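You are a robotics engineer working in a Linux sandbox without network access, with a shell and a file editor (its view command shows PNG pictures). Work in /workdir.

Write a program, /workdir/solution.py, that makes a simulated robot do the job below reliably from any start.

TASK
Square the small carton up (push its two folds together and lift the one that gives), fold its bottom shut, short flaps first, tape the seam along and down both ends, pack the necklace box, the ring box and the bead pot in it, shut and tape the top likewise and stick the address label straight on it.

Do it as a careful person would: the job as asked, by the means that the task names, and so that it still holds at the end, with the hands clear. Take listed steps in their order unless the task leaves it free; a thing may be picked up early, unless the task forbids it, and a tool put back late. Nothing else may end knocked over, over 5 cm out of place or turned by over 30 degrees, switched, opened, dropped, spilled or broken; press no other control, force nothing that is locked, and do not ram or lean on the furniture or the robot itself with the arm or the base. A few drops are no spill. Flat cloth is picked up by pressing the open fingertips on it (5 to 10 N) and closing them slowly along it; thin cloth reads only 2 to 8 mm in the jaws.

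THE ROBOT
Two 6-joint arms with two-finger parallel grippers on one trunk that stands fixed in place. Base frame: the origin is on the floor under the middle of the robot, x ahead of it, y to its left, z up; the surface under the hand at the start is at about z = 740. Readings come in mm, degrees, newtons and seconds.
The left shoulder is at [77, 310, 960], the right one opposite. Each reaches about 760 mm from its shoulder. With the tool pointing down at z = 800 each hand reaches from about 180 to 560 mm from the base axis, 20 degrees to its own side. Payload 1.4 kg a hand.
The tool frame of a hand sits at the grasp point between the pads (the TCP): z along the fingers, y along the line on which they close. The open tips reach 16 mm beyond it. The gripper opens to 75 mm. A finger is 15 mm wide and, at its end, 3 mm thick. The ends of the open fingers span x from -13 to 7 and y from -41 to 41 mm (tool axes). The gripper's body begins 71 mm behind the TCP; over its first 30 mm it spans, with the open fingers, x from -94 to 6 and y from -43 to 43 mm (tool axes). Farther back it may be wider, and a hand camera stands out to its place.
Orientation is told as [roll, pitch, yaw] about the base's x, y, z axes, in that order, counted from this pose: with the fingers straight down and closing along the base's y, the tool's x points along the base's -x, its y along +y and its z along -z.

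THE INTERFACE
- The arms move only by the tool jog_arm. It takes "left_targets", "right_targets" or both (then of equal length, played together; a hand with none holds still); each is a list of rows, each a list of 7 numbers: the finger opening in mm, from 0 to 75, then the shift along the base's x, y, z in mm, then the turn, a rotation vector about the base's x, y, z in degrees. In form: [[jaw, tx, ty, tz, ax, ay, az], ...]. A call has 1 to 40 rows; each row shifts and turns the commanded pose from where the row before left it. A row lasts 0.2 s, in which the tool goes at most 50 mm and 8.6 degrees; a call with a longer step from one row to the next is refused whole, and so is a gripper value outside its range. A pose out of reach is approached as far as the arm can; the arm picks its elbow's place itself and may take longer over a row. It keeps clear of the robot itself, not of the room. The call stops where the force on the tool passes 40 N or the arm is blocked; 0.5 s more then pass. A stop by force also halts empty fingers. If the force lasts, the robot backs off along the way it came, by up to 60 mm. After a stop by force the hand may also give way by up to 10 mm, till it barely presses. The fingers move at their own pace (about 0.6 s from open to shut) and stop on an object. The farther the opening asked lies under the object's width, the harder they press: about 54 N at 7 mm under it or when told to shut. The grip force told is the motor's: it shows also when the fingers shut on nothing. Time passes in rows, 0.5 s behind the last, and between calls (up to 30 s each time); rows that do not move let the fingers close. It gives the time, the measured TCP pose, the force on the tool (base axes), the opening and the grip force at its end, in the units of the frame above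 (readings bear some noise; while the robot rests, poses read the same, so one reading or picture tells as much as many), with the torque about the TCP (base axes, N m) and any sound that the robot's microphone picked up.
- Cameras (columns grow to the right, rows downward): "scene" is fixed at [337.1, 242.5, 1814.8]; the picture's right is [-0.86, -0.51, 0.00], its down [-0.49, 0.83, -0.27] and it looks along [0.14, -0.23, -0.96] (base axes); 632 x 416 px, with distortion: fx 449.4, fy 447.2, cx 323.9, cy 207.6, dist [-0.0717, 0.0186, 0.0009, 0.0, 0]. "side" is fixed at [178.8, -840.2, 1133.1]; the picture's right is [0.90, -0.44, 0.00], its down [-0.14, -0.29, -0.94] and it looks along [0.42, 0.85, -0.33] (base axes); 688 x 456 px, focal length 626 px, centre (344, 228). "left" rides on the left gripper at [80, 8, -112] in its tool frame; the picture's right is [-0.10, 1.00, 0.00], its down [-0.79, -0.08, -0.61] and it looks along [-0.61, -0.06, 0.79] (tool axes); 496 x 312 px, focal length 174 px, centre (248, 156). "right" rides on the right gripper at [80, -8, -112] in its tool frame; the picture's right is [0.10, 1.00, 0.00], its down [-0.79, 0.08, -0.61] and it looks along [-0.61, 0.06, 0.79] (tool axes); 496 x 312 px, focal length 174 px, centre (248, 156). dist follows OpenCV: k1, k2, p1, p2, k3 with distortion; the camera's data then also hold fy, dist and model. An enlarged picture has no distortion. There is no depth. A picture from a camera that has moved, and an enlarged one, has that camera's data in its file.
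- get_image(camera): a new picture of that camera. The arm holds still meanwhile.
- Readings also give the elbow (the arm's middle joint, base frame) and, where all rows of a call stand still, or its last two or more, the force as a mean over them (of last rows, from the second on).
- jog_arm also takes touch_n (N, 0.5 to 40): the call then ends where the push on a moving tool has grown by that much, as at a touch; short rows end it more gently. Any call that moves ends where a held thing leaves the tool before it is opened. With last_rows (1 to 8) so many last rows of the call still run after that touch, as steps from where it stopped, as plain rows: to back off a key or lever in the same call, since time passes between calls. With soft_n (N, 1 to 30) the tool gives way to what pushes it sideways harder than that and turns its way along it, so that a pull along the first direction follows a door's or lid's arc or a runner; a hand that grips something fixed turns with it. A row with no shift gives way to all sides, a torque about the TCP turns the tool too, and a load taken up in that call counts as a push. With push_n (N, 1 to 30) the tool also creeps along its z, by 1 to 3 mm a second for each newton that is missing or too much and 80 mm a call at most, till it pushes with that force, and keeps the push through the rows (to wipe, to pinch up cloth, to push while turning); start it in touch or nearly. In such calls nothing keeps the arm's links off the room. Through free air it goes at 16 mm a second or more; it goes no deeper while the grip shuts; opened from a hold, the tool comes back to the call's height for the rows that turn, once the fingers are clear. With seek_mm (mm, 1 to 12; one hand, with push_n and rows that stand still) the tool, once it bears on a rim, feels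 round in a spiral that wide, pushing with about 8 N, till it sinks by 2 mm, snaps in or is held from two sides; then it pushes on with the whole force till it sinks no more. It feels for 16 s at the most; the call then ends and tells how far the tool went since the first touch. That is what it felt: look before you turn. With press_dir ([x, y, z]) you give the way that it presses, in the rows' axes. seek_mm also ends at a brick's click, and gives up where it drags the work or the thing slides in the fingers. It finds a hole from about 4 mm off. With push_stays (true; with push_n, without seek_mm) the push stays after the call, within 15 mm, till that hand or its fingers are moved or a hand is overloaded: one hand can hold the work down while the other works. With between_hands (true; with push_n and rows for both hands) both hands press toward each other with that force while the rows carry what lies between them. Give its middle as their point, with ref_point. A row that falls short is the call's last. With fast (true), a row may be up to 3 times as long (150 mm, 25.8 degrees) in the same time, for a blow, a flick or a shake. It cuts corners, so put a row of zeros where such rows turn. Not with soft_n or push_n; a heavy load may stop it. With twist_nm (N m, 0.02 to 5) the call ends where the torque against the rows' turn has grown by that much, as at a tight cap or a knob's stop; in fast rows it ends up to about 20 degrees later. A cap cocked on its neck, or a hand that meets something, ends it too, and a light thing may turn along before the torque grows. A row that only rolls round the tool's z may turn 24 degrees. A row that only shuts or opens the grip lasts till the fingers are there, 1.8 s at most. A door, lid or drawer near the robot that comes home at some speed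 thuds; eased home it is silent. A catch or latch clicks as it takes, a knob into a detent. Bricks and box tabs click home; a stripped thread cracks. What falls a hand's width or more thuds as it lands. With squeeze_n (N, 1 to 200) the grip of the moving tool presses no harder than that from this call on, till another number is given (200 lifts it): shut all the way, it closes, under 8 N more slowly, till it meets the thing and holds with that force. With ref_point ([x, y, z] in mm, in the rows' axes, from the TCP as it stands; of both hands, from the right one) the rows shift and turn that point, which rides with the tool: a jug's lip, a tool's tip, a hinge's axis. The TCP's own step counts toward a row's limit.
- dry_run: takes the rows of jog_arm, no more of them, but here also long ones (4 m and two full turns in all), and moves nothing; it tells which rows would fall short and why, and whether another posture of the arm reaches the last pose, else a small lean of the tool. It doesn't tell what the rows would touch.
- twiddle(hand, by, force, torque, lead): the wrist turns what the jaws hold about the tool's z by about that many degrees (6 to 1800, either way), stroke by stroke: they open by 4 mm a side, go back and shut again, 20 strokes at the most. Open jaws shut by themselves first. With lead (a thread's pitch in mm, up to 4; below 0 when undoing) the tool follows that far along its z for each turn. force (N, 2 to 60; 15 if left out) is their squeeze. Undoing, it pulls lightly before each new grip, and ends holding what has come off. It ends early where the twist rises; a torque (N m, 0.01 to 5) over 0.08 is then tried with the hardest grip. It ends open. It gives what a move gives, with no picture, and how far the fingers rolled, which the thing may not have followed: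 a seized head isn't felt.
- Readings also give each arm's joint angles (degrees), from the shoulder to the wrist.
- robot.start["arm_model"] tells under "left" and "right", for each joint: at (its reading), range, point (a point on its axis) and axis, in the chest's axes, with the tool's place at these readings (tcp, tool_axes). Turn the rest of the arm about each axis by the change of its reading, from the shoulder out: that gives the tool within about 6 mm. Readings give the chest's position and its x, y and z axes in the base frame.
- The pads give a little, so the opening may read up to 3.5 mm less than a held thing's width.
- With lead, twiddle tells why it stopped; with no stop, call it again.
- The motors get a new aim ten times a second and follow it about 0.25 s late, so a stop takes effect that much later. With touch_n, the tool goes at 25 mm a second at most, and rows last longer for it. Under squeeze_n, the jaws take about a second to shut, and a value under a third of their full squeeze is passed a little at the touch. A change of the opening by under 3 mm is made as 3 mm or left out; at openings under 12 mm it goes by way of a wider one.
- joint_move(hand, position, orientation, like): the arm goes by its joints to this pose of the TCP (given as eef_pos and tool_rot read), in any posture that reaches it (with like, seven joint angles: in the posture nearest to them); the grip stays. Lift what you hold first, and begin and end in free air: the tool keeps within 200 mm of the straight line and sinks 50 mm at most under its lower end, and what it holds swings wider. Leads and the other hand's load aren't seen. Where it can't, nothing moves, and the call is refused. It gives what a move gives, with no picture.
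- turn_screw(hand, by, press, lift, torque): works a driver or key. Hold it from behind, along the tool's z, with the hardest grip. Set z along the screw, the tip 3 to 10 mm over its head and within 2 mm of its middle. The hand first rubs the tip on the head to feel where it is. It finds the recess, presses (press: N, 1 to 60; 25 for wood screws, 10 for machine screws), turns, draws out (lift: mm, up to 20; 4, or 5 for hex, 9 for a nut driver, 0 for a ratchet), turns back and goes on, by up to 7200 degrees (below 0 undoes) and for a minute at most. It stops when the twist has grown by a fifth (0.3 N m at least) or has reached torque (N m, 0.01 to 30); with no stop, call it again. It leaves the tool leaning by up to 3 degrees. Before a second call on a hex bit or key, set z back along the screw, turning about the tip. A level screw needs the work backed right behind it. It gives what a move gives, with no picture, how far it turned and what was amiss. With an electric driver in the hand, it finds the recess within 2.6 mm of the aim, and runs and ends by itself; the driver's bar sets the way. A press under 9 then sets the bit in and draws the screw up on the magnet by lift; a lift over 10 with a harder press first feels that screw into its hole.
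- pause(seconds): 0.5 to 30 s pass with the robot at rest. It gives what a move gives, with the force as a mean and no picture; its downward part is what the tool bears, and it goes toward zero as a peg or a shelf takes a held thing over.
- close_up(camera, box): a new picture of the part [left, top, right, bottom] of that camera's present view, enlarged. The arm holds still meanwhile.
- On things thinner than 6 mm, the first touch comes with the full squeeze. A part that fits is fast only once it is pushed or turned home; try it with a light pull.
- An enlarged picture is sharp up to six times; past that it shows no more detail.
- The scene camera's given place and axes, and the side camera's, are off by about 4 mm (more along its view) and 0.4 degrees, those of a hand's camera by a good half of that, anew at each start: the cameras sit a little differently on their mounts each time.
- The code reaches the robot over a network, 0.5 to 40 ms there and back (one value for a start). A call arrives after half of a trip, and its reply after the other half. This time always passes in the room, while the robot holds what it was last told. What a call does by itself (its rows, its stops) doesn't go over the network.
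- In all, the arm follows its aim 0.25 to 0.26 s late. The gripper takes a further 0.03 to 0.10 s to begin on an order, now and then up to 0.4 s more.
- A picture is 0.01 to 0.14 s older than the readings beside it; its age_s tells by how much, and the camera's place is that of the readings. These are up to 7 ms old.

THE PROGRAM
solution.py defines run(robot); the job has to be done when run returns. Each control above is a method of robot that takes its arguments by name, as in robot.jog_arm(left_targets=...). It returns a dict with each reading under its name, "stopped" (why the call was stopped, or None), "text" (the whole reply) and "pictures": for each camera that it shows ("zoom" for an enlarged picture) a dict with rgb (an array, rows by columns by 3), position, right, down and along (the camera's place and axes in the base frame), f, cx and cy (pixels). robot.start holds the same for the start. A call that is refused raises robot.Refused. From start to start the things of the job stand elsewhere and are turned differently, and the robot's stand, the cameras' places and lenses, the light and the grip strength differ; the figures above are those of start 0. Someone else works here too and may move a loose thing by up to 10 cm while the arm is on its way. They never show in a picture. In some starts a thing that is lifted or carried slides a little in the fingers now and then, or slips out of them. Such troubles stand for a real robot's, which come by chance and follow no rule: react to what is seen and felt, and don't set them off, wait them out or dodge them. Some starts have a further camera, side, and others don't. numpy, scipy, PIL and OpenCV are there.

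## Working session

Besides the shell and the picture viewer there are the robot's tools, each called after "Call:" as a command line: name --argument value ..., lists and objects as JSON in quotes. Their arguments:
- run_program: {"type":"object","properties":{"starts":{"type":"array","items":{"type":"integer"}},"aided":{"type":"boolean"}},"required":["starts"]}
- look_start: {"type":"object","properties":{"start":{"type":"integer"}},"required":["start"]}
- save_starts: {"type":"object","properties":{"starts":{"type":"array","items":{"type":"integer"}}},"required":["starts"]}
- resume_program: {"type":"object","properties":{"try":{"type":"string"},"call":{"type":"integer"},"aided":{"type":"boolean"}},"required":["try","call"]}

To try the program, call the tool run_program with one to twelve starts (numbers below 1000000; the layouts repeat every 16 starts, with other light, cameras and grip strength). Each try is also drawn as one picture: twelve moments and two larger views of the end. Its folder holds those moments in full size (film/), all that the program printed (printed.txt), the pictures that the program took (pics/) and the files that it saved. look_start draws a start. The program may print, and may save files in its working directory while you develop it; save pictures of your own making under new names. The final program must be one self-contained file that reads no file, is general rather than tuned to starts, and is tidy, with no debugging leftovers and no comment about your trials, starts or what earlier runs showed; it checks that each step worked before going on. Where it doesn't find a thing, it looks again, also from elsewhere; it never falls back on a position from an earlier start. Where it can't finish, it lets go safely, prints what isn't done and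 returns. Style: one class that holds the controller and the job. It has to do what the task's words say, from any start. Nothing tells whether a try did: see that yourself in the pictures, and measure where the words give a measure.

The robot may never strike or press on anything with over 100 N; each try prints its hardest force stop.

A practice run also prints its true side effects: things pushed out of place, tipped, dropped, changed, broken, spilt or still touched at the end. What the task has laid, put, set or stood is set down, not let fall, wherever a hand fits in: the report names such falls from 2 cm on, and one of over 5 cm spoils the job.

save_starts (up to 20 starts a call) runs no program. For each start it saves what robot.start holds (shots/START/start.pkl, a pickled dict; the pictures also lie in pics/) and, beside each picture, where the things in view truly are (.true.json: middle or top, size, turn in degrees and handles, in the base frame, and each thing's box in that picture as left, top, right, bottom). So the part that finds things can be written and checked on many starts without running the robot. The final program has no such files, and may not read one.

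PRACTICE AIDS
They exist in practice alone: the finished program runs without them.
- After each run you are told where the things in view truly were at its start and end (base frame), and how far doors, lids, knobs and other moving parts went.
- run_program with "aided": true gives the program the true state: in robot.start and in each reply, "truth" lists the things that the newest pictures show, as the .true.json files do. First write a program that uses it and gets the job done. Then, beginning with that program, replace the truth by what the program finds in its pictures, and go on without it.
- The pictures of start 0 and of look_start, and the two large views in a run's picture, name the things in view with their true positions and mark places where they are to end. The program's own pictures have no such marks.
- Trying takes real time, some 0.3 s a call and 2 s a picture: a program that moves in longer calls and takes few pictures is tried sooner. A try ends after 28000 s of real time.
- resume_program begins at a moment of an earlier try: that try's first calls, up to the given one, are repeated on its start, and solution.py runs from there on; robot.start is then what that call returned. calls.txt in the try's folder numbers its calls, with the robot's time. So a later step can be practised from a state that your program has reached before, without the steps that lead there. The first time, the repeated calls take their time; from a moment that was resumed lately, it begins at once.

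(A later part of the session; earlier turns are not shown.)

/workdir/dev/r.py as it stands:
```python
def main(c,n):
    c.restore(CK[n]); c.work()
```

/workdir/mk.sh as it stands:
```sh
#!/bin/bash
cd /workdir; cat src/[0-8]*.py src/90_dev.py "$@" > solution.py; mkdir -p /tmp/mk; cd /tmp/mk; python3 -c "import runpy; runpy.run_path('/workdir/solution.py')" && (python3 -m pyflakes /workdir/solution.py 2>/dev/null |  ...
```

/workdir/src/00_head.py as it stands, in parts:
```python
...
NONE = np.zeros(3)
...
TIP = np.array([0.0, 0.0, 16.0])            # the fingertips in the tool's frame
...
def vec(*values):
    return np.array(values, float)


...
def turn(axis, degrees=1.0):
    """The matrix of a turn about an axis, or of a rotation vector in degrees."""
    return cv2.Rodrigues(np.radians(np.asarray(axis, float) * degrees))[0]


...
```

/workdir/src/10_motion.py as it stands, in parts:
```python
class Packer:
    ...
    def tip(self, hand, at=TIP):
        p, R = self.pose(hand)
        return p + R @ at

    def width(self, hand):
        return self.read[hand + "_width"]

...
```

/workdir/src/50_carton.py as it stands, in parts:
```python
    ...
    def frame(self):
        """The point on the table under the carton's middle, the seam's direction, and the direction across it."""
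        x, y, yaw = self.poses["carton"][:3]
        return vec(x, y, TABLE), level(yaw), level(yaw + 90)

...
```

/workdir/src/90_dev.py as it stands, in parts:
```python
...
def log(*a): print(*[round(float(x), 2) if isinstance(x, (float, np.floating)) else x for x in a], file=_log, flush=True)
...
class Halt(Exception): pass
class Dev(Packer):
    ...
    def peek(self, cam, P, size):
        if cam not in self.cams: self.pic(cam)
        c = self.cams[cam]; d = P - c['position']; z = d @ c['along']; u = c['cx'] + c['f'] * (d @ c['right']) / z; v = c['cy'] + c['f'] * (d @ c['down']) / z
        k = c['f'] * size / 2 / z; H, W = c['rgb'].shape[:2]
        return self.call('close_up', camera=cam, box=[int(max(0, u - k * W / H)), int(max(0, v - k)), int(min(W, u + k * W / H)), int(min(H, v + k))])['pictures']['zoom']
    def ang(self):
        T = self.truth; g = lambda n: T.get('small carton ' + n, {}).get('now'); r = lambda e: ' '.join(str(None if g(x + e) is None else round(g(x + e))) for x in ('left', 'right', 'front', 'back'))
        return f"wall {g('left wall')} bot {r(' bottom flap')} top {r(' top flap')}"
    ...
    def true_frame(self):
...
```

Call:
run_program --starts '[30,32,47,49,53,54,55,57,58,60,61,67]'

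```text
start 30: the program ran to its end; ended at 1444 s after 577 calls; force stops 0; side effects: none; picture: runs/112_start30/film.png
truly, at the start (base frame, mm): small carton middle [424.0, -192.0, 742.0], turned -79.0 degrees; necklace box middle [420.0, 10.0, 753.0], turned -94.0 degrees; small carton inside top [380.0, -200.0, 813.0], turned -79.0 degrees; ring box middle [277.0, -38.0, 758.0], turned -146.0 degrees; bead pot middle [398.0, 134.0, 767.0], turned 72.0 degrees; address label middle [538.0, 30.0, 815.0], turned -90.0 degrees; small carton front bottom flap middle [339.0, -208.0, 742.0], turned to 0.0 degrees (shut 90.0, open 0.0); small carton left bottom flap middle [337.0, -178.0, 748.0], turned to 0.0 degrees (shut 90.0, open 0.0); small carton back bottom flap middle [365.0, -345.0, 751.0], turned to 0.0 degrees (shut 90.0, open 0.0); small carton right bottom flap middle [375.0, -374.0, 744.0], turned to -0.0 degrees (shut 90.0, open 0.0); small carton left wall middle [418.0, -162.0, 748.0], turned to 2.0 degrees (shut 90.0, open 0.0); small carton back wall middle [450.0, -329.0, 751.0], turned to 178.0 degrees (shut 90.0, open 0.0); small carton right wall middle [456.0, -359.0, 744.0], turned to 2.0 degrees (shut 90.0, open 0.0); small carton left top flap middle [499.0, -147.0, 748.0], turned to 0.0 degrees (shut 90.0, open 0.0); small carton front top flap middle [509.0, -176.0, 742.0], turned to 0.0 degrees (shut 90.0, open 0.0); small carton back top flap middle [535.0, -313.0, 751.0], turned to 0.0 degrees (shut 90.0, open 0.0)
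truly, at the end (base frame, mm): small carton middle [492.0, -42.0, 792.0], turned -36.0 degrees; necklace box middle [467.0, -69.0, 760.0], turned -35.0 degrees; small carton inside top [449.0, -100.0, 748.0], turned -36.0 degrees; ring box middle [472.0, -144.0, 765.0], turned -126.0 degrees; bead pot middle [425.0, -112.0, 773.0], turned -110.0 degrees; address label middle [468.0, -74.0, 845.0], turned -127.0 degrees; red tape gun middle [453.0, -620.0, 769.0], turned 20.0 degrees
truly, parts that move: small carton front bottom flap turns from 90 (shut) to 0 (open) degrees: 0 at the start, -0.9 to 90.3 on the way, 90 at the end; small carton left bottom flap turns from 90 (shut) to 0 (open) degrees: 0 at the start, 0 to 136.3 on the way, 89.7 at the end; small carton back bottom flap turns from 90 (shut) to 0 (open) degrees: 0 at the start, -15.6 to 90.3 on the way, 90 at the end; small carton right bottom flap turns from 90 (shut) to 0 (open) degrees: -0 at the start, -0 to 124.1 on the way, 89.7 at the end; small carton left wall turns from 90 (shut) to 0 (open) degrees: 2 at the start, 2 to 135 on the way, 89.2 at the end; small carton back wall turns from 90 (shut) to 0 (open) degrees: 178 at the start, 45 to 178 on the way, 90.8 at the end; small carton right wall turns from 90 (shut) to 0 (open) degrees: 2 at the start, 2 to 135 on the way, 89.2 at the end; small carton left top flap turns from 90 (shut) to 0 (open) degrees: 0 at the start, -1.7 to 132.9 on the way, 90 at the end
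The carton is packed, taped and labelled.

start 32: the program ran to its end; ended at 1495 s after 625 calls; force stops 0; side effects: none; picture: runs/112_start32/film.png
truly, at the start (base frame, mm): small carton middle [552.0, -164.0, 742.0], turned -96.0 degrees; necklace box middle [378.0, 56.0, 753.0], turned 81.0 degrees; small carton inside top [508.0, -159.0, 813.0], turned -96.0 degrees; ring box middle [292.0, 49.0, 758.0], turned 53.0 degrees; bead pot middle [315.0, 266.0, 767.0], turned 86.0 degrees; address label middle [554.0, 98.0, 815.0], turned -69.0 degrees; small carton front bottom flap middle [466.0, -155.0, 742.0], turned to 0.0 degrees (shut 90.0, open 0.0); small carton back bottom flap middle [451.0, -294.0, 751.0], turned to 0.0 degrees (shut 90.0, open 0.0); label feeder middle [589.0, 111.0, 777.0], turned -69.0 degrees; small carton left bottom flap middle [473.0, -125.0, 748.0], turned to 0.0 degrees (shut 90.0, open 0.0); small carton right bottom flap middle [452.0, -324.0, 744.0], turned to -0.0 degrees (shut 90.0, open 0.0); small carton back wall middle [537.0, -303.0, 751.0], turned to 178.0 degrees (shut 90.0, open 0.0); small carton left wall middle [555.0, -134.0, 748.0], turned to 2.0 degrees (shut 90.0, open 0.0); small carton left top flap middle [637.0, -143.0, 748.0], turned to 0.0 degrees (shut 90.0, open 0.0); red tape gun middle [449.0, -513.0, 769.0], turned 5.0 degrees; small carton front top flap middle [638.0, -174.0, 742.0], turned to 0.0 degrees (shut 90.0, open 0.0)
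truly, at the end (base frame, mm): small carton middle [478.0, -46.0, 792.0], turned -37.0 degrees; necklace box middle [452.0, -70.0, 760.0], turned -37.0 degrees; small carton inside top [435.0, -103.0, 748.0], turned -37.0 degrees; ring box middle [453.0, -142.0, 765.0], turned -37.0 degrees; bead pot middle [411.0, -116.0, 773.0], turned -104.0 degrees; address label middle [455.0, -75.0, 845.0], turned -128.0 degrees; red tape gun middle [446.0, -516.0, 769.0], turned 6.0 degrees
truly, parts that move: small carton front bottom flap turns from 90 (shut) to 0 (open) degrees: 0 at the start, -0.1 to 90.3 on the way, 90 at the end; small carton back bottom flap turns from 90 (shut) to 0 (open) degrees: 0 at the start, -22.9 to 90.3 on the way, 90 at the end; small carton left bottom flap turns from 90 (shut) to 0 (open) degrees: 0 at the start, 0 to 136.6 on the way, 89.7 at the end; small carton right bottom flap turns from 90 (shut) to 0 (open) degrees: -0 at the start, -0 to 125 on the way, 89.7 at the end; small carton back wall turns from 90 (shut) to 0 (open) degrees: 178 at the start, 45 to 178 on the way, 90.5 at the end; small carton left wall turns from 90 (shut) to 0 (open) degrees: 2 at the start, 2 to 135 on the way, 89.5 at the end; small carton left top flap turns from 90 (shut) to 0 (open) degrees: 0 at the start, -2.2 to 133.3 on the way, 90 at the end; small carton front top flap turns from 90 (shut) to 0 (open) degrees: 0 at the start, -20.7 to 90.3 on the way, 90.3 at the end
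trouble: the necklace box is out of reach
The carton is packed, taped and labelled.

start 47: the program ran to its end; ended at 1365 s after 590 calls; force stops 0; side effects: none; picture: runs/112_start47/film.png
truly, at the start (base frame, mm): small carton middle [413.0, -93.0, 742.0], turned -92.0 degrees; necklace box middle [471.0, 102.0, 753.0], turned -90.0 degrees; small carton inside top [369.0, -91.0, 813.0], turned -92.0 degrees; ring box middle [585.0, 39.0, 758.0], turned 108.0 degrees; bead pot middle [316.0, 65.0, 767.0], turned 53.0 degrees; address label middle [586.0, 186.0, 815.0], turned -79.0 degrees; small carton left bottom flap middle [332.0, -60.0, 748.0], turned to 0.0 degrees (shut 90.0, open 0.0); small carton front bottom flap middle [327.0, -90.0, 742.0], turned to 0.0 degrees (shut 90.0, open 0.0); small carton back bottom flap middle [322.0, -229.0, 751.0], turned to 0.0 degrees (shut 90.0, open 0.0); small carton right bottom flap middle [325.0, -260.0, 744.0], turned to -0.0 degrees (shut 90.0, open 0.0); small carton left wall middle [414.0, -62.0, 748.0], turned to 2.0 degrees (shut 90.0, open 0.0); small carton back wall middle [409.0, -232.0, 751.0], turned to 178.0 degrees (shut 90.0, open 0.0); small carton right wall middle [408.0, -263.0, 744.0], turned to 2.0 degrees (shut 90.0, open 0.0); small carton left top flap middle [497.0, -65.0, 748.0], turned to 0.0 degrees (shut 90.0, open 0.0); small carton front top flap middle [500.0, -96.0, 742.0], turned to 0.0 degrees (shut 90.0, open 0.0); small carton back top flap middle [495.0, -235.0, 751.0], turned to 0.0 degrees (shut 90.0, open 0.0)
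truly, at the end (base frame, mm): small carton middle [488.0, -49.0, 792.0], turned -38.0 degrees; necklace box middle [459.0, -69.0, 760.0], turned -36.0 degrees; small carton inside top [443.0, -105.0, 748.0], turned -38.0 degrees; ring box middle [460.0, -147.0, 765.0], turned 52.0 degrees; address label middle [464.0, -76.0, 845.0], turned -130.0 degrees; red tape gun middle [494.0, -465.0, 769.0], turned 5.0 degrees
truly, parts that move: small carton left bottom flap turns from 90 (shut) to 0 (open) degrees: 0 at the start, 0 to 137 on the way, 89.7 at the end; small carton front bottom flap turns from 90 (shut) to 0 (open) degrees: 0 at the start, 0 to 90.3 on the way, 90 at the end; small carton back bottom flap turns from 90 (shut) to 0 (open) degrees: 0 at the start, -22.1 to 90.3 on the way, 90 at the end; small carton right bottom flap turns from 90 (shut) to 0 (open) degrees: -0 at the start, -0 to 136.1 on the way, 89.7 at the end; small carton left wall turns from 90 (shut) to 0 (open) degrees: 2 at the start, 2 to 135 on the way, 89.8 at the end; small carton back wall turns from 90 (shut) to 0 (open) degrees: 178 at the start, 45 to 178 on the way, 90.2 at the end; small carton right wall turns from 90 (shut) to 0 (open) degrees: 2 at the start, 2 to 135 on the way, 89.8 at the end; small carton left top flap turns from 90 (shut) to 0 (open) degrees: 0 at the start, -1.9 to 132.7 on the way, 90 at the end
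The carton is packed, taped and labelled.

start 49: the program ran to its end; ended at 784 s after 310 calls; force stops 0; side effects: none; picture: runs/112_start49/film.png
truly, at the start (base frame, mm): small carton middle [483.0, -184.0, 742.0], turned -76.0 degrees; necklace box middle [617.0, 108.0, 753.0], turned 135.0 degrees; small carton inside top [440.0, -195.0, 813.0], turned -76.0 degrees; ring box middle [410.0, -26.0, 758.0], turned -113.0 degrees; bead pot middle [414.0, 57.0, 767.0], turned -9.0 degrees; address label middle [680.0, -91.0, 815.0], turned -58.0 degrees; small carton front bottom flap middle [399.0, -205.0, 742.0], turned to 0.0 degrees (shut 90.0, open 0.0); small carton left bottom flap middle [396.0, -175.0, 748.0], turned to 0.0 degrees (shut 90.0, open 0.0); small carton back bottom flap middle [434.0, -341.0, 751.0], turned to 0.0 degrees (shut 90.0, open 0.0); small carton right bottom flap middle [445.0, -369.0, 744.0], turned to -0.0 degrees (shut 90.0, open 0.0); small carton left wall middle [476.0, -155.0, 748.0], turned to 2.0 degrees (shut 90.0, open 0.0); small carton back wall middle [517.0, -319.0, 751.0], turned to 178.0 degrees (shut 90.0, open 0.0); small carton right wall middle [525.0, -349.0, 744.0], turned to 2.0 degrees (shut 90.0, open 0.0); small carton left top flap middle [556.0, -134.0, 748.0], turned to 0.0 degrees (shut 90.0, open 0.0); small carton front top flap middle [567.0, -163.0, 742.0], turned to 0.0 degrees (shut 90.0, open 0.0); small carton back top flap middle [601.0, -298.0, 751.0], turned to 0.0 degrees (shut 90.0, open 0.0)
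truly, at the end (base frame, mm): small carton middle [531.0, -146.0, 792.0], turned -56.0 degrees; necklace box middle [617.0, 108.0, 753.0], turned 135.0 degrees; small carton inside top [472.0, -186.0, 748.0], turned -56.0 degrees; ring box middle [490.0, 136.0, 758.0], turned -159.0 degrees; bead pot middle [388.0, 139.0, 767.0], turned -8.0 degrees; address label middle [680.0, -91.0, 815.0], turned -58.0 degrees; small carton back top flap middle [413.0, -227.0, 879.0], turned to 1.1 degrees (shut 90.0, open 0.0); red tape gun middle [533.0, -622.0, 769.0], turned 27.0 degrees; small carton back wall middle [413.0, -228.0, 792.0], turned to 90.7 degrees (shut 90.0, open 0.0); small carton right top flap middle [529.0, -271.0, 875.0], turned to -0.0 degrees (shut 90.0, open 0.0)
truly, parts that move: small carton front bottom flap turns from 90 (shut) to 0 (open) degrees: 0 at the start, 0 to 90.3 on the way, 90.3 at the end; small carton left bottom flap turns from 90 (shut) to 0 (open) degrees: 0 at the start, 0 to 137.1 on the way, 89.9 at the end; small carton back bottom flap turns from 90 (shut) to 0 (open) degrees: 0 at the start, -19.4 to 90.3 on the way, 90.3 at the end; small carton right bottom flap turns from 90 (shut) to 0 (open) degrees: -0 at the start, -0 to 128.6 on the way, 89.9 at the end; small carton left wall turns from 90 (shut) to 0 (open) degrees: 2 at the start, 2 to 135 on the way, 89.3 at the end; small carton back wall turns from 90 (shut) to 0 (open) degrees: 178 at the start, 45 to 178 on the way, 90.7 at the end; small carton right wall turns from 90 (shut) to 0 (open) degrees: 2 at the start, 2 to 135 on the way, 89.3 at the end; small carton left top flap turns from 90 (shut) to 0 (open) degrees: 0 at the start, 0 to 0 on the way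, -0 at the end
trouble: there is no way to move the necklace box
trouble: there is no way to move the necklace box
trouble: there is no way to move the necklace box
trouble: there is no way to move the necklace box
Not done: pack the necklace box, and all that follows it.

start 53: the program ran to its end; ended at 679 s after 262 calls; force stops 1, the hardest at 40 N; side effects: none; picture: runs/112_start53/film.png
truly, at the start (base frame, mm): small carton middle [419.0, -54.0, 742.0], turned -90.0 degrees; necklace box middle [346.0, 379.0, 753.0], turned -2.0 degrees; small carton inside top [374.0, -54.0, 813.0], turned -90.0 degrees; ring box middle [310.0, 113.0, 758.0], turned -62.0 degrees; bead pot middle [350.0, 215.0, 767.0], turned -30.0 degrees; address label middle [458.0, 208.0, 815.0], turned -103.0 degrees; small carton front bottom flap middle [333.0, -54.0, 742.0], turned to 0.0 degrees (shut 90.0, open 0.0); small carton left bottom flap middle [336.0, -24.0, 748.0], turned to 0.0 degrees (shut 90.0, open 0.0); small carton back bottom flap middle [333.0, -194.0, 751.0], turned to 0.0 degrees (shut 90.0, open 0.0); label feeder middle [495.0, 199.0, 777.0], turned -103.0 degrees; small carton left wall middle [419.0, -24.0, 748.0], turned to 2.0 degrees (shut 90.0, open 0.0); small carton back wall middle [419.0, -194.0, 751.0], turned to 178.0 degrees (shut 90.0, open 0.0); small carton right bottom flap middle [337.0, -224.0, 744.0], turned to -0.0 degrees (shut 90.0, open 0.0); small carton right wall middle [419.0, -224.0, 744.0], turned to 2.0 degrees (shut 90.0, open 0.0); small carton left top flap middle [501.0, -24.0, 748.0], turned to 0.0 degrees (shut 90.0, open 0.0); small carton front top flap middle [505.0, -54.0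, 742.0], turned to 0.0 degrees (shut 90.0, open 0.0)
truly, at the end (base frame, mm): small carton middle [418.0, -222.0, 861.0], turned -54.0 degrees; necklace box middle [346.0, 379.0, 753.0], turned -2.0 degrees; small carton inside top [476.0, -180.0, 906.0], turned -54.0 degrees; ring box middle [310.0, 113.0, 758.0], turned -62.0 degrees; bead pot middle [350.0, 215.0, 767.0], turned -30.0 degrees; address label middle [458.0, 208.0, 815.0], turned -103.0 degrees; red tape gun middle [450.0, -534.0, 769.0], turned 25.0 degrees; small carton front bottom flap middle [418.0, -222.0, 948.0], turned to -0.0 degrees (shut 90.0, open 0.0); small carton right bottom flap middle [521.0, -238.0, 925.0], turned to 62.8 degrees (shut 90.0, open 0.0); small carton front top flap middle [419.0, -222.0, 775.0], turned to 1.7 degrees (shut 90.0, open 0.0); small carton right wall middle [539.0, -264.0, 861.0], turned to 87.1 degrees (shut 90.0, open 0.0); small carton left bottom flap middle [436.0, -128.0, 920.0], turned to 70.4 degrees (shut 90.0, open 0.0)
truly, parts that move: small carton front bottom flap turns from 90 (shut) to 0 (open) degrees: 0 at the start, -0.4 to 2.4 on the way, -0 at the end; small carton left bottom flap turns from 90 (shut) to 0 (open) degrees: 0 at the start, 0 to 130.5 on the way, 70.4 at the end; small carton back bottom flap turns from 90 (shut) to 0 (open) degrees: 0 at the start, -27.8 to 18.7 on the way, -6.3 at the end; small carton left wall turns from 90 (shut) to 0 (open) degrees: 2 at the start, 2 to 135 on the way, 87.1 at the end; small carton back wall turns from 90 (shut) to 0 (open) degrees: 178 at the start, 45 to 178 on the way, 92.9 at the end; small carton right bottom flap turns from 90 (shut) to 0 (open) degrees: -0 at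 the start, -0 to 118.5 on the way, 62.8 at the end; small carton right wall turns from 90 (shut) to 0 (open) degrees: 2 at the start, 2 to 135 on the way, 87.1 at the end; small carton left top flap turns from 90 (shut) to 0 (open) degrees: 0 at the start, 0 to 2.2 on the way, 1.4 at the end
trouble: an arm was stopped (stopped in row 8 (right hand): the force on the tool passed its limit at 40 N (the readings are from after the stop); the commanded pose is now the measured one)
trouble: the carton has been moved
trouble: the carton has been moved
trouble: the carton has been moved
trouble: the carton has been moved
Not done: fold the bottom's right flap, and all that follows it.

start 54: the program ran to its end; ended at 1307 s after 543 calls; force stops 0; side effects: none; picture: runs/112_start54/film.png
truly, at the start (base frame, mm): small carton middle [381.0, -57.0, 742.0], turned -58.0 degrees; necklace box middle [415.0, 233.0, 753.0], turned 32.0 degrees; small carton inside top [343.0, -80.0, 813.0], turned -58.0 degrees; ring box middle [595.0, 11.0, 758.0], turned -172.0 degrees; bead pot middle [393.0, 112.0, 767.0], turned 92.0 degrees; address label middle [535.0, 242.0, 815.0], turned -88.0 degrees; small carton left bottom flap middle [295.0, -74.0, 748.0], turned to 0.0 degrees (shut 90.0, open 0.0); small carton front bottom flap middle [307.0, -102.0, 742.0], turned to 0.0 degrees (shut 90.0, open 0.0); small carton left wall middle [365.0, -31.0, 748.0], turned to 2.0 degrees (shut 90.0, open 0.0); small carton back bottom flap middle [380.0, -221.0, 751.0], turned to 0.0 degrees (shut 90.0, open 0.0); small carton left top flap middle [435.0, 12.0, 748.0], turned to 0.0 degrees (shut 90.0, open 0.0); small carton back wall middle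 [454.0, -176.0, 751.0], turned to 178.0 degrees (shut 90.0, open 0.0); small carton front top flap middle [454.0, -11.0, 742.0], turned to 0.0 degrees (shut 90.0, open 0.0); small carton right bottom flap middle [400.0, -245.0, 744.0], turned to -0.0 degrees (shut 90.0, open 0.0); small carton right wall middle [470.0, -202.0, 744.0], turned to 2.0 degrees (shut 90.0, open 0.0); small carton back top flap middle [528.0, -131.0, 751.0], turned to 0.0 degrees (shut 90.0, open 0.0)
truly, at the end (base frame, mm): small carton middle [482.0, -49.0, 792.0], turned -35.0 degrees; necklace box middle [437.0, -62.0, 760.0], turned -35.0 degrees; small carton inside top [441.0, -108.0, 748.0], turned -35.0 degrees; ring box middle [459.0, -148.0, 765.0], turned 54.0 degrees; bead pot middle [413.0, -117.0, 773.0], turned -104.0 degrees; address label middle [462.0, -81.0, 845.0], turned -126.0 degrees; red tape gun middle [447.0, -458.0, 769.0], turned 5.0 degrees
truly, parts that move: small carton left bottom flap turns from 90 (shut) to 0 (open) degrees: 0 at the start, 0 to 135.2 on the way, 89.7 at the end; small carton front bottom flap turns from 90 (shut) to 0 (open) degrees: 0 at the start, -1.4 to 90.3 on the way, 90 at the end; small carton left wall turns from 90 (shut) to 0 (open) degrees: 2 at the start, 2 to 135 on the way, 89.8 at the end; small carton back bottom flap turns from 90 (shut) to 0 (open) degrees: 0 at the start, -24.9 to 90.3 on the way, 90 at the end; small carton left top flap turns from 90 (shut) to 0 (open) degrees: 0 at the start, -1.7 to 133.6 on the way, 90 at the end; small carton back wall turns from 90 (shut) to 0 (open) degrees: 178 at the start, 45 to 178 on the way, 90.2 at the end; small carton front top flap turns from 90 (shut)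 to 0 (open) degrees: 0 at the start, -21.5 to 90.3 on the way, 90.3 at the end; small carton right bottom flap turns from 90 (shut) to 0 (open) degrees: -0 at the start, -0 to 122.6 on the way, 89.7 at the end
The carton is packed, taped and labelled.

start 55: the program ran to its end; ended at 231 s after 97 calls; force stops 0; side effects: none; picture: runs/112_start55/film.png
truly, at the start (base frame, mm): small carton middle [447.0, -38.0, 742.0], turned 1.0 degrees; necklace box middle [479.0, 248.0, 753.0], turned 75.0 degrees; small carton inside top [447.0, -83.0, 813.0], turned 1.0 degrees; ring box middle [379.0, 146.0, 758.0], turned -175.0 degrees; bead pot middle [358.0, 219.0, 767.0], turned -178.0 degrees; address label middle [604.0, 238.0, 815.0], turned -122.0 degrees; small carton left bottom flap middle [418.0, -121.0, 748.0], turned to 0.0 degrees (shut 90.0, open 0.0); small carton left wall middle [416.0, -39.0, 748.0], turned to 2.0 degrees (shut 90.0, open 0.0); small carton front bottom flap middle [448.0, -124.0, 742.0], turned to 0.0 degrees (shut 90.0, open 0.0); small carton left top flap middle [415.0, 44.0, 748.0], turned to 0.0 degrees (shut 90.0, open 0.0); small carton front top flap middle [445.0, 48.0, 742.0], turned to 0.0 degrees (shut 90.0, open 0.0); small carton back bottom flap middle [588.0, -122.0, 751.0], turned to 0.0 degrees (shut 90.0, open 0.0); small carton back wall middle [586.0, -36.0, 751.0], turned to 178.0 degrees (shut 90.0, open 0.0); label feeder middle [636.0, 217.0, 777.0], turned -122.0 degrees; small carton back top flap middle [585.0, 51.0, 751.0], turned to 0.0 degrees (shut 90.0, open 0.0); small carton right top flap middle [615.0, 47.0, 744.0], turned to -0.0 degrees (shut 90.0, open 0.0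)
truly, at the end (base frame, mm): small carton middle [447.0, -38.0, 742.0], turned 1.0 degrees; necklace box middle [479.0, 248.0, 753.0], turned 75.0 degrees; small carton inside top [447.0, -83.0, 813.0], turned 1.0 degrees; ring box middle [379.0, 146.0, 758.0], turned -175.0 degrees; bead pot middle [358.0, 219.0, 767.0], turned -178.0 degrees; address label middle [604.0, 238.0, 815.0], turned -122.0 degrees; red tape gun middle [497.0, -559.0, 769.0], turned 25.0 degrees
truly, parts that move: small carton left bottom flap turns from 90 (shut) to 0 (open) degrees: 0 at the start, 0 to 0 on the way, 0 at the end; small carton left wall turns from 90 (shut) to 0 (open) degrees: 2 at the start, 2 to 2 on the way, 2 at the end; small carton front bottom flap turns from 90 (shut) to 0 (open) degrees: 0 at the start, 0 to 0 on the way, 0 at the end; small carton left top flap turns from 90 (shut) to 0 (open) degrees: 0 at the start, 0 to 0 on the way, 0 at the end; small carton front top flap turns from 90 (shut) to 0 (open) degrees: 0 at the start, 0 to 0 on the way, 0 at the end; small carton back bottom flap turns from 90 (shut) to 0 (open) degrees: 0 at the start, 0 to 0 on the way, 0 at the end; small carton back wall turns from 90 (shut) to 0 (open) degrees: 178 at the start, 178 to 178 on the way, 178 at the end; small carton back top flap turns from 90 (shut) to 0 (open) degrees: 0 at the start, 0 to 0 on the way, 0 at the end
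trouble: the carton has been moved
trouble: the carton has been moved
trouble: the carton has been moved
trouble: the carton has been moved
Not done: square the carton up, and all that follows it.

start 57: the program ran to its end; ended at 1432 s after 600 calls; force stops 0; side effects: none; picture: runs/112_start57/film.png
truly, at the start (base frame, mm): small carton middle [432.0, -261.0, 742.0], turned -61.0 degrees; necklace box middle [372.0, 102.0, 753.0], turned 171.0 degrees; small carton inside top [393.0, -283.0, 813.0], turned -61.0 degrees; ring box middle [407.0, -34.0, 758.0], turned -20.0 degrees; bead pot middle [523.0, -90.0, 767.0], turned 96.0 degrees; address label middle [583.0, 46.0, 815.0], turned -111.0 degrees; small carton left bottom flap middle [345.0, -275.0, 748.0], turned to 0.0 degrees (shut 90.0, open 0.0); small carton front bottom flap middle [356.0, -303.0, 742.0], turned to 0.0 degrees (shut 90.0, open 0.0); small carton left wall middle [417.0, -235.0, 748.0], turned to 2.0 degrees (shut 90.0, open 0.0); small carton left top flap middle [489.0, -195.0, 748.0], turned to 0.0 degrees (shut 90.0, open 0.0); small carton back bottom flap middle [424.0, -425.0, 751.0], turned to 0.0 degrees (shut 90.0, open 0.0); small carton front top flap middle [507.0, -219.0, 742.0], turned to 0.0 degrees (shut 90.0, open 0.0); small carton back wall middle [500.0, -383.0, 751.0], turned to 178.0 degrees (shut 90.0, open 0.0); small carton right bottom flap middle [442.0, -450.0, 744.0], turned to -0.0 degrees (shut 90.0, open 0.0); small carton back top flap middle [575.0, -341.0, 751.0], turned to 0.0 degrees (shut 90.0, open 0.0); red tape gun middle [448.0, -613.0, 769.0], turned 5.0 degrees
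truly, at the end (base frame, mm): small carton middle [486.0, -51.0, 792.0], turned -36.0 degrees; necklace box middle [460.0, -77.0, 760.0], turned 146.0 degrees; small carton inside top [444.0, -110.0, 748.0], turned -36.0 degrees; ring box middle [467.0, -151.0, 765.0], turned -37.0 degrees; bead pot middle [418.0, -123.0, 773.0], turned 109.0 degrees; address label middle [466.0, -78.0, 845.0], turned -127.0 degrees; red tape gun middle [445.0, -615.0, 769.0], turned 5.0 degrees
truly, parts that move: small carton left bottom flap turns from 90 (shut) to 0 (open) degrees: 0 at the start, 0 to 137.3 on the way, 89.7 at the end; small carton front bottom flap turns from 90 (shut) to 0 (open) degrees: 0 at the start, -0.5 to 90.3 on the way, 90 at the end; small carton left wall turns from 90 (shut) to 0 (open) degrees: 2 at the start, 2 to 135 on the way, 89.2 at the end; small carton left top flap turns from 90 (shut) to 0 (open) degrees: 0 at the start, -1.7 to 134.1 on the way, 90 at the end; small carton back bottom flap turns from 90 (shut) to 0 (open) degrees: 0 at the start, -20.8 to 90.3 on the way, 90 at the end; small carton front top flap turns from 90 (shut) to 0 (open) degrees: 0 at the start, -19 to 90.3 on the way, 90.3 at the end; small carton back wall turns from 90 (shut) to 0 (open) degrees: 178 at the start, 45 to 178 on the way, 90.8 at the end; small carton right bottom flap turns from 90 (shut) to 0 (open) degrees: -0 at the start, -0 to 133.1 on the way, 89.7 at the end
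The carton is packed, taped and labelled.

start 58: the program ran to its end; ended at 582 s after 233 calls; force stops 1, the hardest at 40 N; side effects: none; picture: runs/112_start58/film.png
truly, at the start (base frame, mm): small carton middle [475.0, -180.0, 742.0], turned -90.0 degrees; necklace box middle [601.0, -38.0, 753.0], turned 9.0 degrees; small carton inside top [430.0, -180.0, 813.0], turned -90.0 degrees; ring box middle [441.0, 187.0, 758.0], turned -140.0 degrees; bead pot middle [342.0, 143.0, 767.0], turned -43.0 degrees; address label middle [588.0, 80.0, 815.0], turned -90.0 degrees; small carton front bottom flap middle [389.0, -180.0, 742.0], turned to 0.0 degrees (shut 90.0, open 0.0); small carton left bottom flap middle [393.0, -150.0, 748.0], turned to 0.0 degrees (shut 90.0, open 0.0); small carton back bottom flap middle [389.0, -320.0, 751.0], turned to 0.0 degrees (shut 90.0, open 0.0); small carton right bottom flap middle [392.0, -350.0, 744.0], turned to -0.0 degrees (shut 90.0, open 0.0); small carton left wall middle [475.0, -150.0, 748.0], turned to 2.0 degrees (shut 90.0, open 0.0); small carton back wall middle [475.0, -320.0, 751.0], turned to 178.0 degrees (shut 90.0, open 0.0); small carton right wall middle [475.0, -350.0, 744.0], turned to 2.0 degrees (shut 90.0, open 0.0); small carton left top flap middle [557.0, -150.0, 748.0], turned to 0.0 degrees (shut 90.0, open 0.0); small carton front top flap middle [561.0, -180.0, 742.0], turned to 0.0 degrees (shut 90.0, open 0.0); small carton back top flap middle [561.0, -320.0, 751.0], turned to 0.0 degrees (shut 90.0, open 0.0)
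truly, at the end (base frame, mm): small carton middle [509.0, -95.0, 742.0], turned -51.0 degrees; necklace box middle [392.0, 282.0, 753.0], turned 9.0 degrees; small carton inside top [475.0, -123.0, 813.0], turned -51.0 degrees; ring box middle [441.0, 187.0, 758.0], turned -140.0 degrees; bead pot middle [342.0, 143.0, 767.0], turned -43.0 degrees; address label middle [588.0, 80.0, 815.0], turned -90.0 degrees; red tape gun middle [502.0, -562.0, 769.0], turned 30.0 degrees; small carton back bottom flap middle [447.0, -154.0, 890.0], turned to -6.8 degrees (shut 90.0, open 0.0)
truly, parts that move: small carton front bottom flap turns from 90 (shut) to 0 (open) degrees: 0 at the start, -0.4 to 2.2 on the way, 0.5 at the end; small carton left bottom flap turns from 90 (shut) to 0 (open) degrees: 0 at the start, 0 to 128.9 on the way, 69.8 at the end; small carton back bottom flap turns from 90 (shut) to 0 (open) degrees: 0 at the start, -20.9 to 2.1 on the way, -6.8 at the end; small carton right bottom flap turns from 90 (shut) to 0 (open) degrees: -0 at the start, -0 to 20 on the way, 19.8 at the end; small carton left wall turns from 90 (shut) to 0 (open) degrees: 2 at the start, 2 to 135 on the way, 87.2 at the end; small carton back wall turns from 90 (shut) to 0 (open) degrees: 178 at the start, 45 to 178 on the way, 92.8 at the end; small carton right wall turns from 90 (shut) to 0 (open) degrees: 2 at the start, 2 to 135 on the way, 87.2 at the end; small carton left top flap turns from 90 (shut) to 0 (open) degrees: 0 at the start, -0.6 to 1.3 on the way, -0.6 at the end
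trouble: an arm was stopped (stopped in row 7 (right hand): the force on the tool passed its limit at 40 N (the readings are from after the stop); the commanded pose is now the measured one)
trouble: an arm was stopped (stopped in row 9 (left hand): the arm was blocked; the commanded pose is now the measured one)
trouble: the flap wasn't caught
trouble: the flap wasn't caught
trouble: the flap wasn't caught
Not done: stand the carton with its bottom up, and all that follows it.

start 60: the program ran to its end; ended at 476 s after 187 calls; force stops 0; side effects: none; picture: runs/112_start60/film.png
truly, at the start (base frame, mm): small carton middle [436.0, -63.0, 742.0], turned -106.0 degrees; necklace box middle [336.0, 152.0, 753.0], turned 171.0 degrees; small carton inside top [393.0, -50.0, 813.0], turned -106.0 degrees; ring box middle [367.0, 334.0, 758.0], turned 117.0 degrees; bead pot middle [475.0, 218.0, 767.0], turned -163.0 degrees; address label middle [570.0, 131.0, 815.0], turned -81.0 degrees; small carton front bottom flap middle [353.0, -38.0, 742.0], turned to 0.0 degrees (shut 90.0, open 0.0); small carton left bottom flap middle [365.0, -11.0, 748.0], turned to 0.0 degrees (shut 90.0, open 0.0); small carton back bottom flap middle [313.0, -173.0, 751.0], turned to 0.0 degrees (shut 90.0, open 0.0); small carton left wall middle [444.0, -34.0, 748.0], turned to 2.0 degrees (shut 90.0, open 0.0); small carton back wall middle [396.0, -197.0, 751.0], turned to 178.0 degrees (shut 90.0, open 0.0); small carton left top flap middle [523.0, -57.0, 748.0], turned to 0.0 degrees (shut 90.0, open 0.0); small carton front top flap middle [519.0, -87.0, 742.0], turned to 0.0 degrees (shut 90.0, open 0.0); small carton back top flap middle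 [479.0, -221.0, 751.0], turned to 0.0 degrees (shut 90.0, open 0.0); label feeder middle [607.0, 137.0, 777.0], turned -81.0 degrees
truly, at the end (base frame, mm): small carton middle [412.0, -236.0, 861.0], turned -54.0 degrees; necklace box middle [336.0, 152.0, 753.0], turned 171.0 degrees; small carton inside top [470.0, -193.0, 906.0], turned -54.0 degrees; ring box middle [367.0, 334.0, 758.0], turned 117.0 degrees; bead pot middle [475.0, 218.0, 767.0], turned -163.0 degrees; address label middle [570.0, 131.0, 815.0], turned -81.0 degrees; red tape gun middle [448.0, -562.0, 769.0], turned 20.0 degrees; small carton front bottom flap middle [412.0, -236.0, 948.0], turned to -0.0 degrees (shut 90.0, open 0.0); small carton right bottom flap middle [515.0, -252.0, 925.0], turned to 61.6 degrees (shut 90.0, open 0.0); small carton front top flap middle [413.0, -235.0, 775.0], turned to 1.6 degrees (shut 90.0, open 0.0); small carton right wall middle [532.0, -278.0, 861.0], turned to 87.1 degrees (shut 90.0, open 0.0)
truly, parts that move: small carton front bottom flap turns from 90 (shut) to 0 (open) degrees: 0 at the start, -1.3 to 1.3 on the way, -0 at the end; small carton left bottom flap turns from 90 (shut) to 0 (open) degrees: 0 at the start, 0 to 135.1 on the way, 73.2 at the end; small carton back bottom flap turns from 90 (shut) to 0 (open) degrees: 0 at the start, -24.3 to 13.5 on the way, -4.3 at the end; small carton left wall turns from 90 (shut) to 0 (open) degrees: 2 at the start, 2 to 135 on the way, 87.1 at the end; small carton back wall turns from 90 (shut) to 0 (open) degrees: 178 at the start, 45 to 178 on the way, 92.9 at the end; small carton left top flap turns from 90 (shut) to 0 (open) degrees: 0 at the start, -0.5 to 0 on the way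, -0.5 at the end; small carton front top flap turns from 90 (shut) to 0 (open) degrees: 0 at the start, 0 to 7.3 on the way, 1.6 at the end; small carton back top flap turns from 90 (shut) to 0 (open) degrees: 0 at the start, 0 to 0.8 on the way, 0.5 at the end
trouble: the carton has been moved
trouble: the carton has been moved
trouble: the carton has been moved
Not done: fold the bottom's right flap, and all that follows it.

start 61: the program ran to its end; ended at 871 s after 405 calls; force stops 0; side effects: none; picture: runs/112_start61/film.png
truly, at the start (base frame, mm): small carton middle [435.0, -177.0, 742.0], turned -27.0 degrees; necklace box middle [490.0, 86.0, 753.0], turned 107.0 degrees; small carton inside top [415.0, -216.0, 813.0], turned -27.0 degrees; ring box middle [362.0, 19.0, 758.0], turned -77.0 degrees; bead pot middle [619.0, -24.0, 767.0], turned -32.0 degrees; address label middle [622.0, 99.0, 815.0], turned -78.0 degrees; small carton left bottom flap middle [371.0, -236.0, 748.0], turned to 0.0 degrees (shut 90.0, open 0.0); small carton left wall middle [408.0, -163.0, 748.0], turned to 2.0 degrees (shut 90.0, open 0.0); small carton front bottom flap middle [396.0, -254.0, 742.0], turned to 0.0 degrees (shut 90.0, open 0.0); small carton left top flap middle [446.0, -90.0, 748.0], turned to 0.0 degrees (shut 90.0, open 0.0); small carton front top flap middle [475.0, -100.0, 742.0], turned to 0.0 degrees (shut 90.0, open 0.0); small carton back bottom flap middle [520.0, -318.0, 751.0], turned to 0.0 degrees (shut 90.0, open 0.0); small carton back wall middle [559.0, -241.0, 751.0], turned to 178.0 degrees (shut 90.0, open 0.0); small carton right bottom flap middle [548.0, -328.0, 744.0], turned to -0.0 degrees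 (shut 90.0, open 0.0); small carton back top flap middle [599.0, -164.0, 751.0], turned to 0.0 degrees (shut 90.0, open 0.0); red tape gun middle [498.0, -563.0, 769.0], turned 5.0 degrees
truly, at the end (base frame, mm): small carton middle [340.0, -119.0, 861.0], turned -58.0 degrees; necklace box middle [479.0, 136.0, 753.0], turned 152.0 degrees; small carton inside top [401.0, -80.0, 906.0], turned -58.0 degrees; ring box middle [343.0, 115.0, 758.0], turned -77.0 degrees; bead pot middle [353.0, 210.0, 767.0], turned -35.0 degrees; address label middle [622.0, 99.0, 815.0], turned -78.0 degrees
truly, parts that move: small carton left bottom flap turns from 90 (shut) to 0 (open) degrees: 0 at the start, 0 to 136.5 on the way, 87.1 at the end; small carton left wall turns from 90 (shut) to 0 (open) degrees: 2 at the start, 2 to 135 on the way, 88.7 at the end; small carton front bottom flap turns from 90 (shut) to 0 (open) degrees: 0 at the start, -1.3 to 83.4 on the way, 40.9 at the end; small carton left top flap turns from 90 (shut) to 0 (open) degrees: 0 at the start, 0 to 0 on the way, 0 at the end; small carton front top flap turns from 90 (shut) to 0 (open) degrees: 0 at the start, 0 to 3.5 on the way, 0.6 at the end; small carton back bottom flap turns from 90 (shut) to 0 (open) degrees: 0 at the start, -23.8 to 82.9 on the way, 33.3 at the end; small carton back wall turns from 90 (shut) to 0 (open) degrees: 178 at the start, 45 to 178 on the way, 91.3 at the end; small carton right bottom flap turns from 90 (shut) to 0 (open) degrees: -0 at the start, -0 to 135 on the way, 86.5 at the end
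trouble: an arm was stopped (stopped in row 32 (right hand): the held thing left the tool; the commanded pose is now the measured one)
trouble: the tape gun isn't found
trouble: the tape gun isn't found
trouble: the tape gun isn't found
trouble: the tape gun isn't found
Not done: find the tape gun, and all that follows it.

start 67: the program ran to its end; ended at 1404 s after 590 calls; force stops 0; side effects: none; picture: runs/112_start67/film.png
truly, at the start (base frame, mm): small carton middle [449.0, -176.0, 742.0], turned 13.0 degrees; necklace box middle [453.0, 86.0, 753.0], turned -86.0 degrees; small carton inside top [459.0, -220.0, 813.0], turned 13.0 degrees; ring box middle [375.0, 43.0, 758.0], turned -52.0 degrees; bead pot middle [376.0, 126.0, 767.0], turned 144.0 degrees; address label middle [629.0, 96.0, 815.0], turned -112.0 degrees; small carton left wall middle [420.0, -183.0, 748.0], turned to 2.0 degrees (shut 90.0, open 0.0); small carton left bottom flap middle [438.0, -263.0, 748.0], turned to 0.0 degrees (shut 90.0, open 0.0); small carton left top flap middle [401.0, -103.0, 748.0], turned to 0.0 degrees (shut 90.0, open 0.0); small carton front bottom flap middle [468.0, -260.0, 742.0], turned to 0.0 degrees (shut 90.0, open 0.0); small carton front top flap middle [429.0, -92.0, 742.0], turned to 0.0 degrees (shut 90.0, open 0.0); small carton back top flap middle [566.0, -61.0, 751.0], turned to 0.0 degrees (shut 90.0, open 0.0); small carton back wall middle [585.0, -145.0, 751.0], turned to 178.0 degrees (shut 90.0, open 0.0); small carton back bottom flap middle [605.0, -229.0, 751.0], turned to 0.0 degrees (shut 90.0, open 0.0); label feeder middle [664.0, 82.0, 777.0], turned -112.0 degrees; small carton right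 bottom flap middle [633.0, -218.0, 744.0], turned to -0.0 degrees (shut 90.0, open 0.0)
truly, at the end (base frame, mm): small carton middle [477.0, -54.0, 792.0], turned -36.0 degrees; necklace box middle [450.0, -79.0, 760.0], turned -35.0 degrees; small carton inside top [435.0, -113.0, 748.0], turned -36.0 degrees; ring box middle [454.0, -154.0, 765.0], turned -36.0 degrees; bead pot middle [403.0, -121.0, 774.0], turned 175.0 degrees; address label middle [458.0, -82.0, 845.0], turned -125.0 degrees; red tape gun middle [499.0, -513.0, 769.0], turned 6.0 degrees
truly, parts that move: small carton left wall turns from 90 (shut) to 0 (open) degrees: 2 at the start, 2 to 135 on the way, 89.8 at the end; small carton left bottom flap turns from 90 (shut) to 0 (open) degrees: 0 at the start, 0 to 136.3 on the way, 89.7 at the end; small carton left top flap turns from 90 (shut) to 0 (open) degrees: 0 at the start, -1.6 to 118.8 on the way, 90 at the end; small carton front bottom flap turns from 90 (shut) to 0 (open) degrees: 0 at the start, -0.9 to 90.3 on the way, 90 at the end; small carton front top flap turns from 90 (shut) to 0 (open) degrees: 0 at the start, -23.6 to 90.3 on the way, 90.3 at the end; small carton back top flap turns from 90 (shut) to 0 (open) degrees: 0 at the start, -0.2 to 90.3 on the way, 90.2 at the end; small carton back wall turns from 90 (shut) to 0 (open) degrees: 178 at the start, 45 to 178 on the way, 90.2 at the end; small carton back bottom flap turns from 90 (shut) to 0 (open) degrees: 0 at the start, -24.9 to 90.3 on the way, 90 at the end
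The carton is packed, taped and labelled.
```

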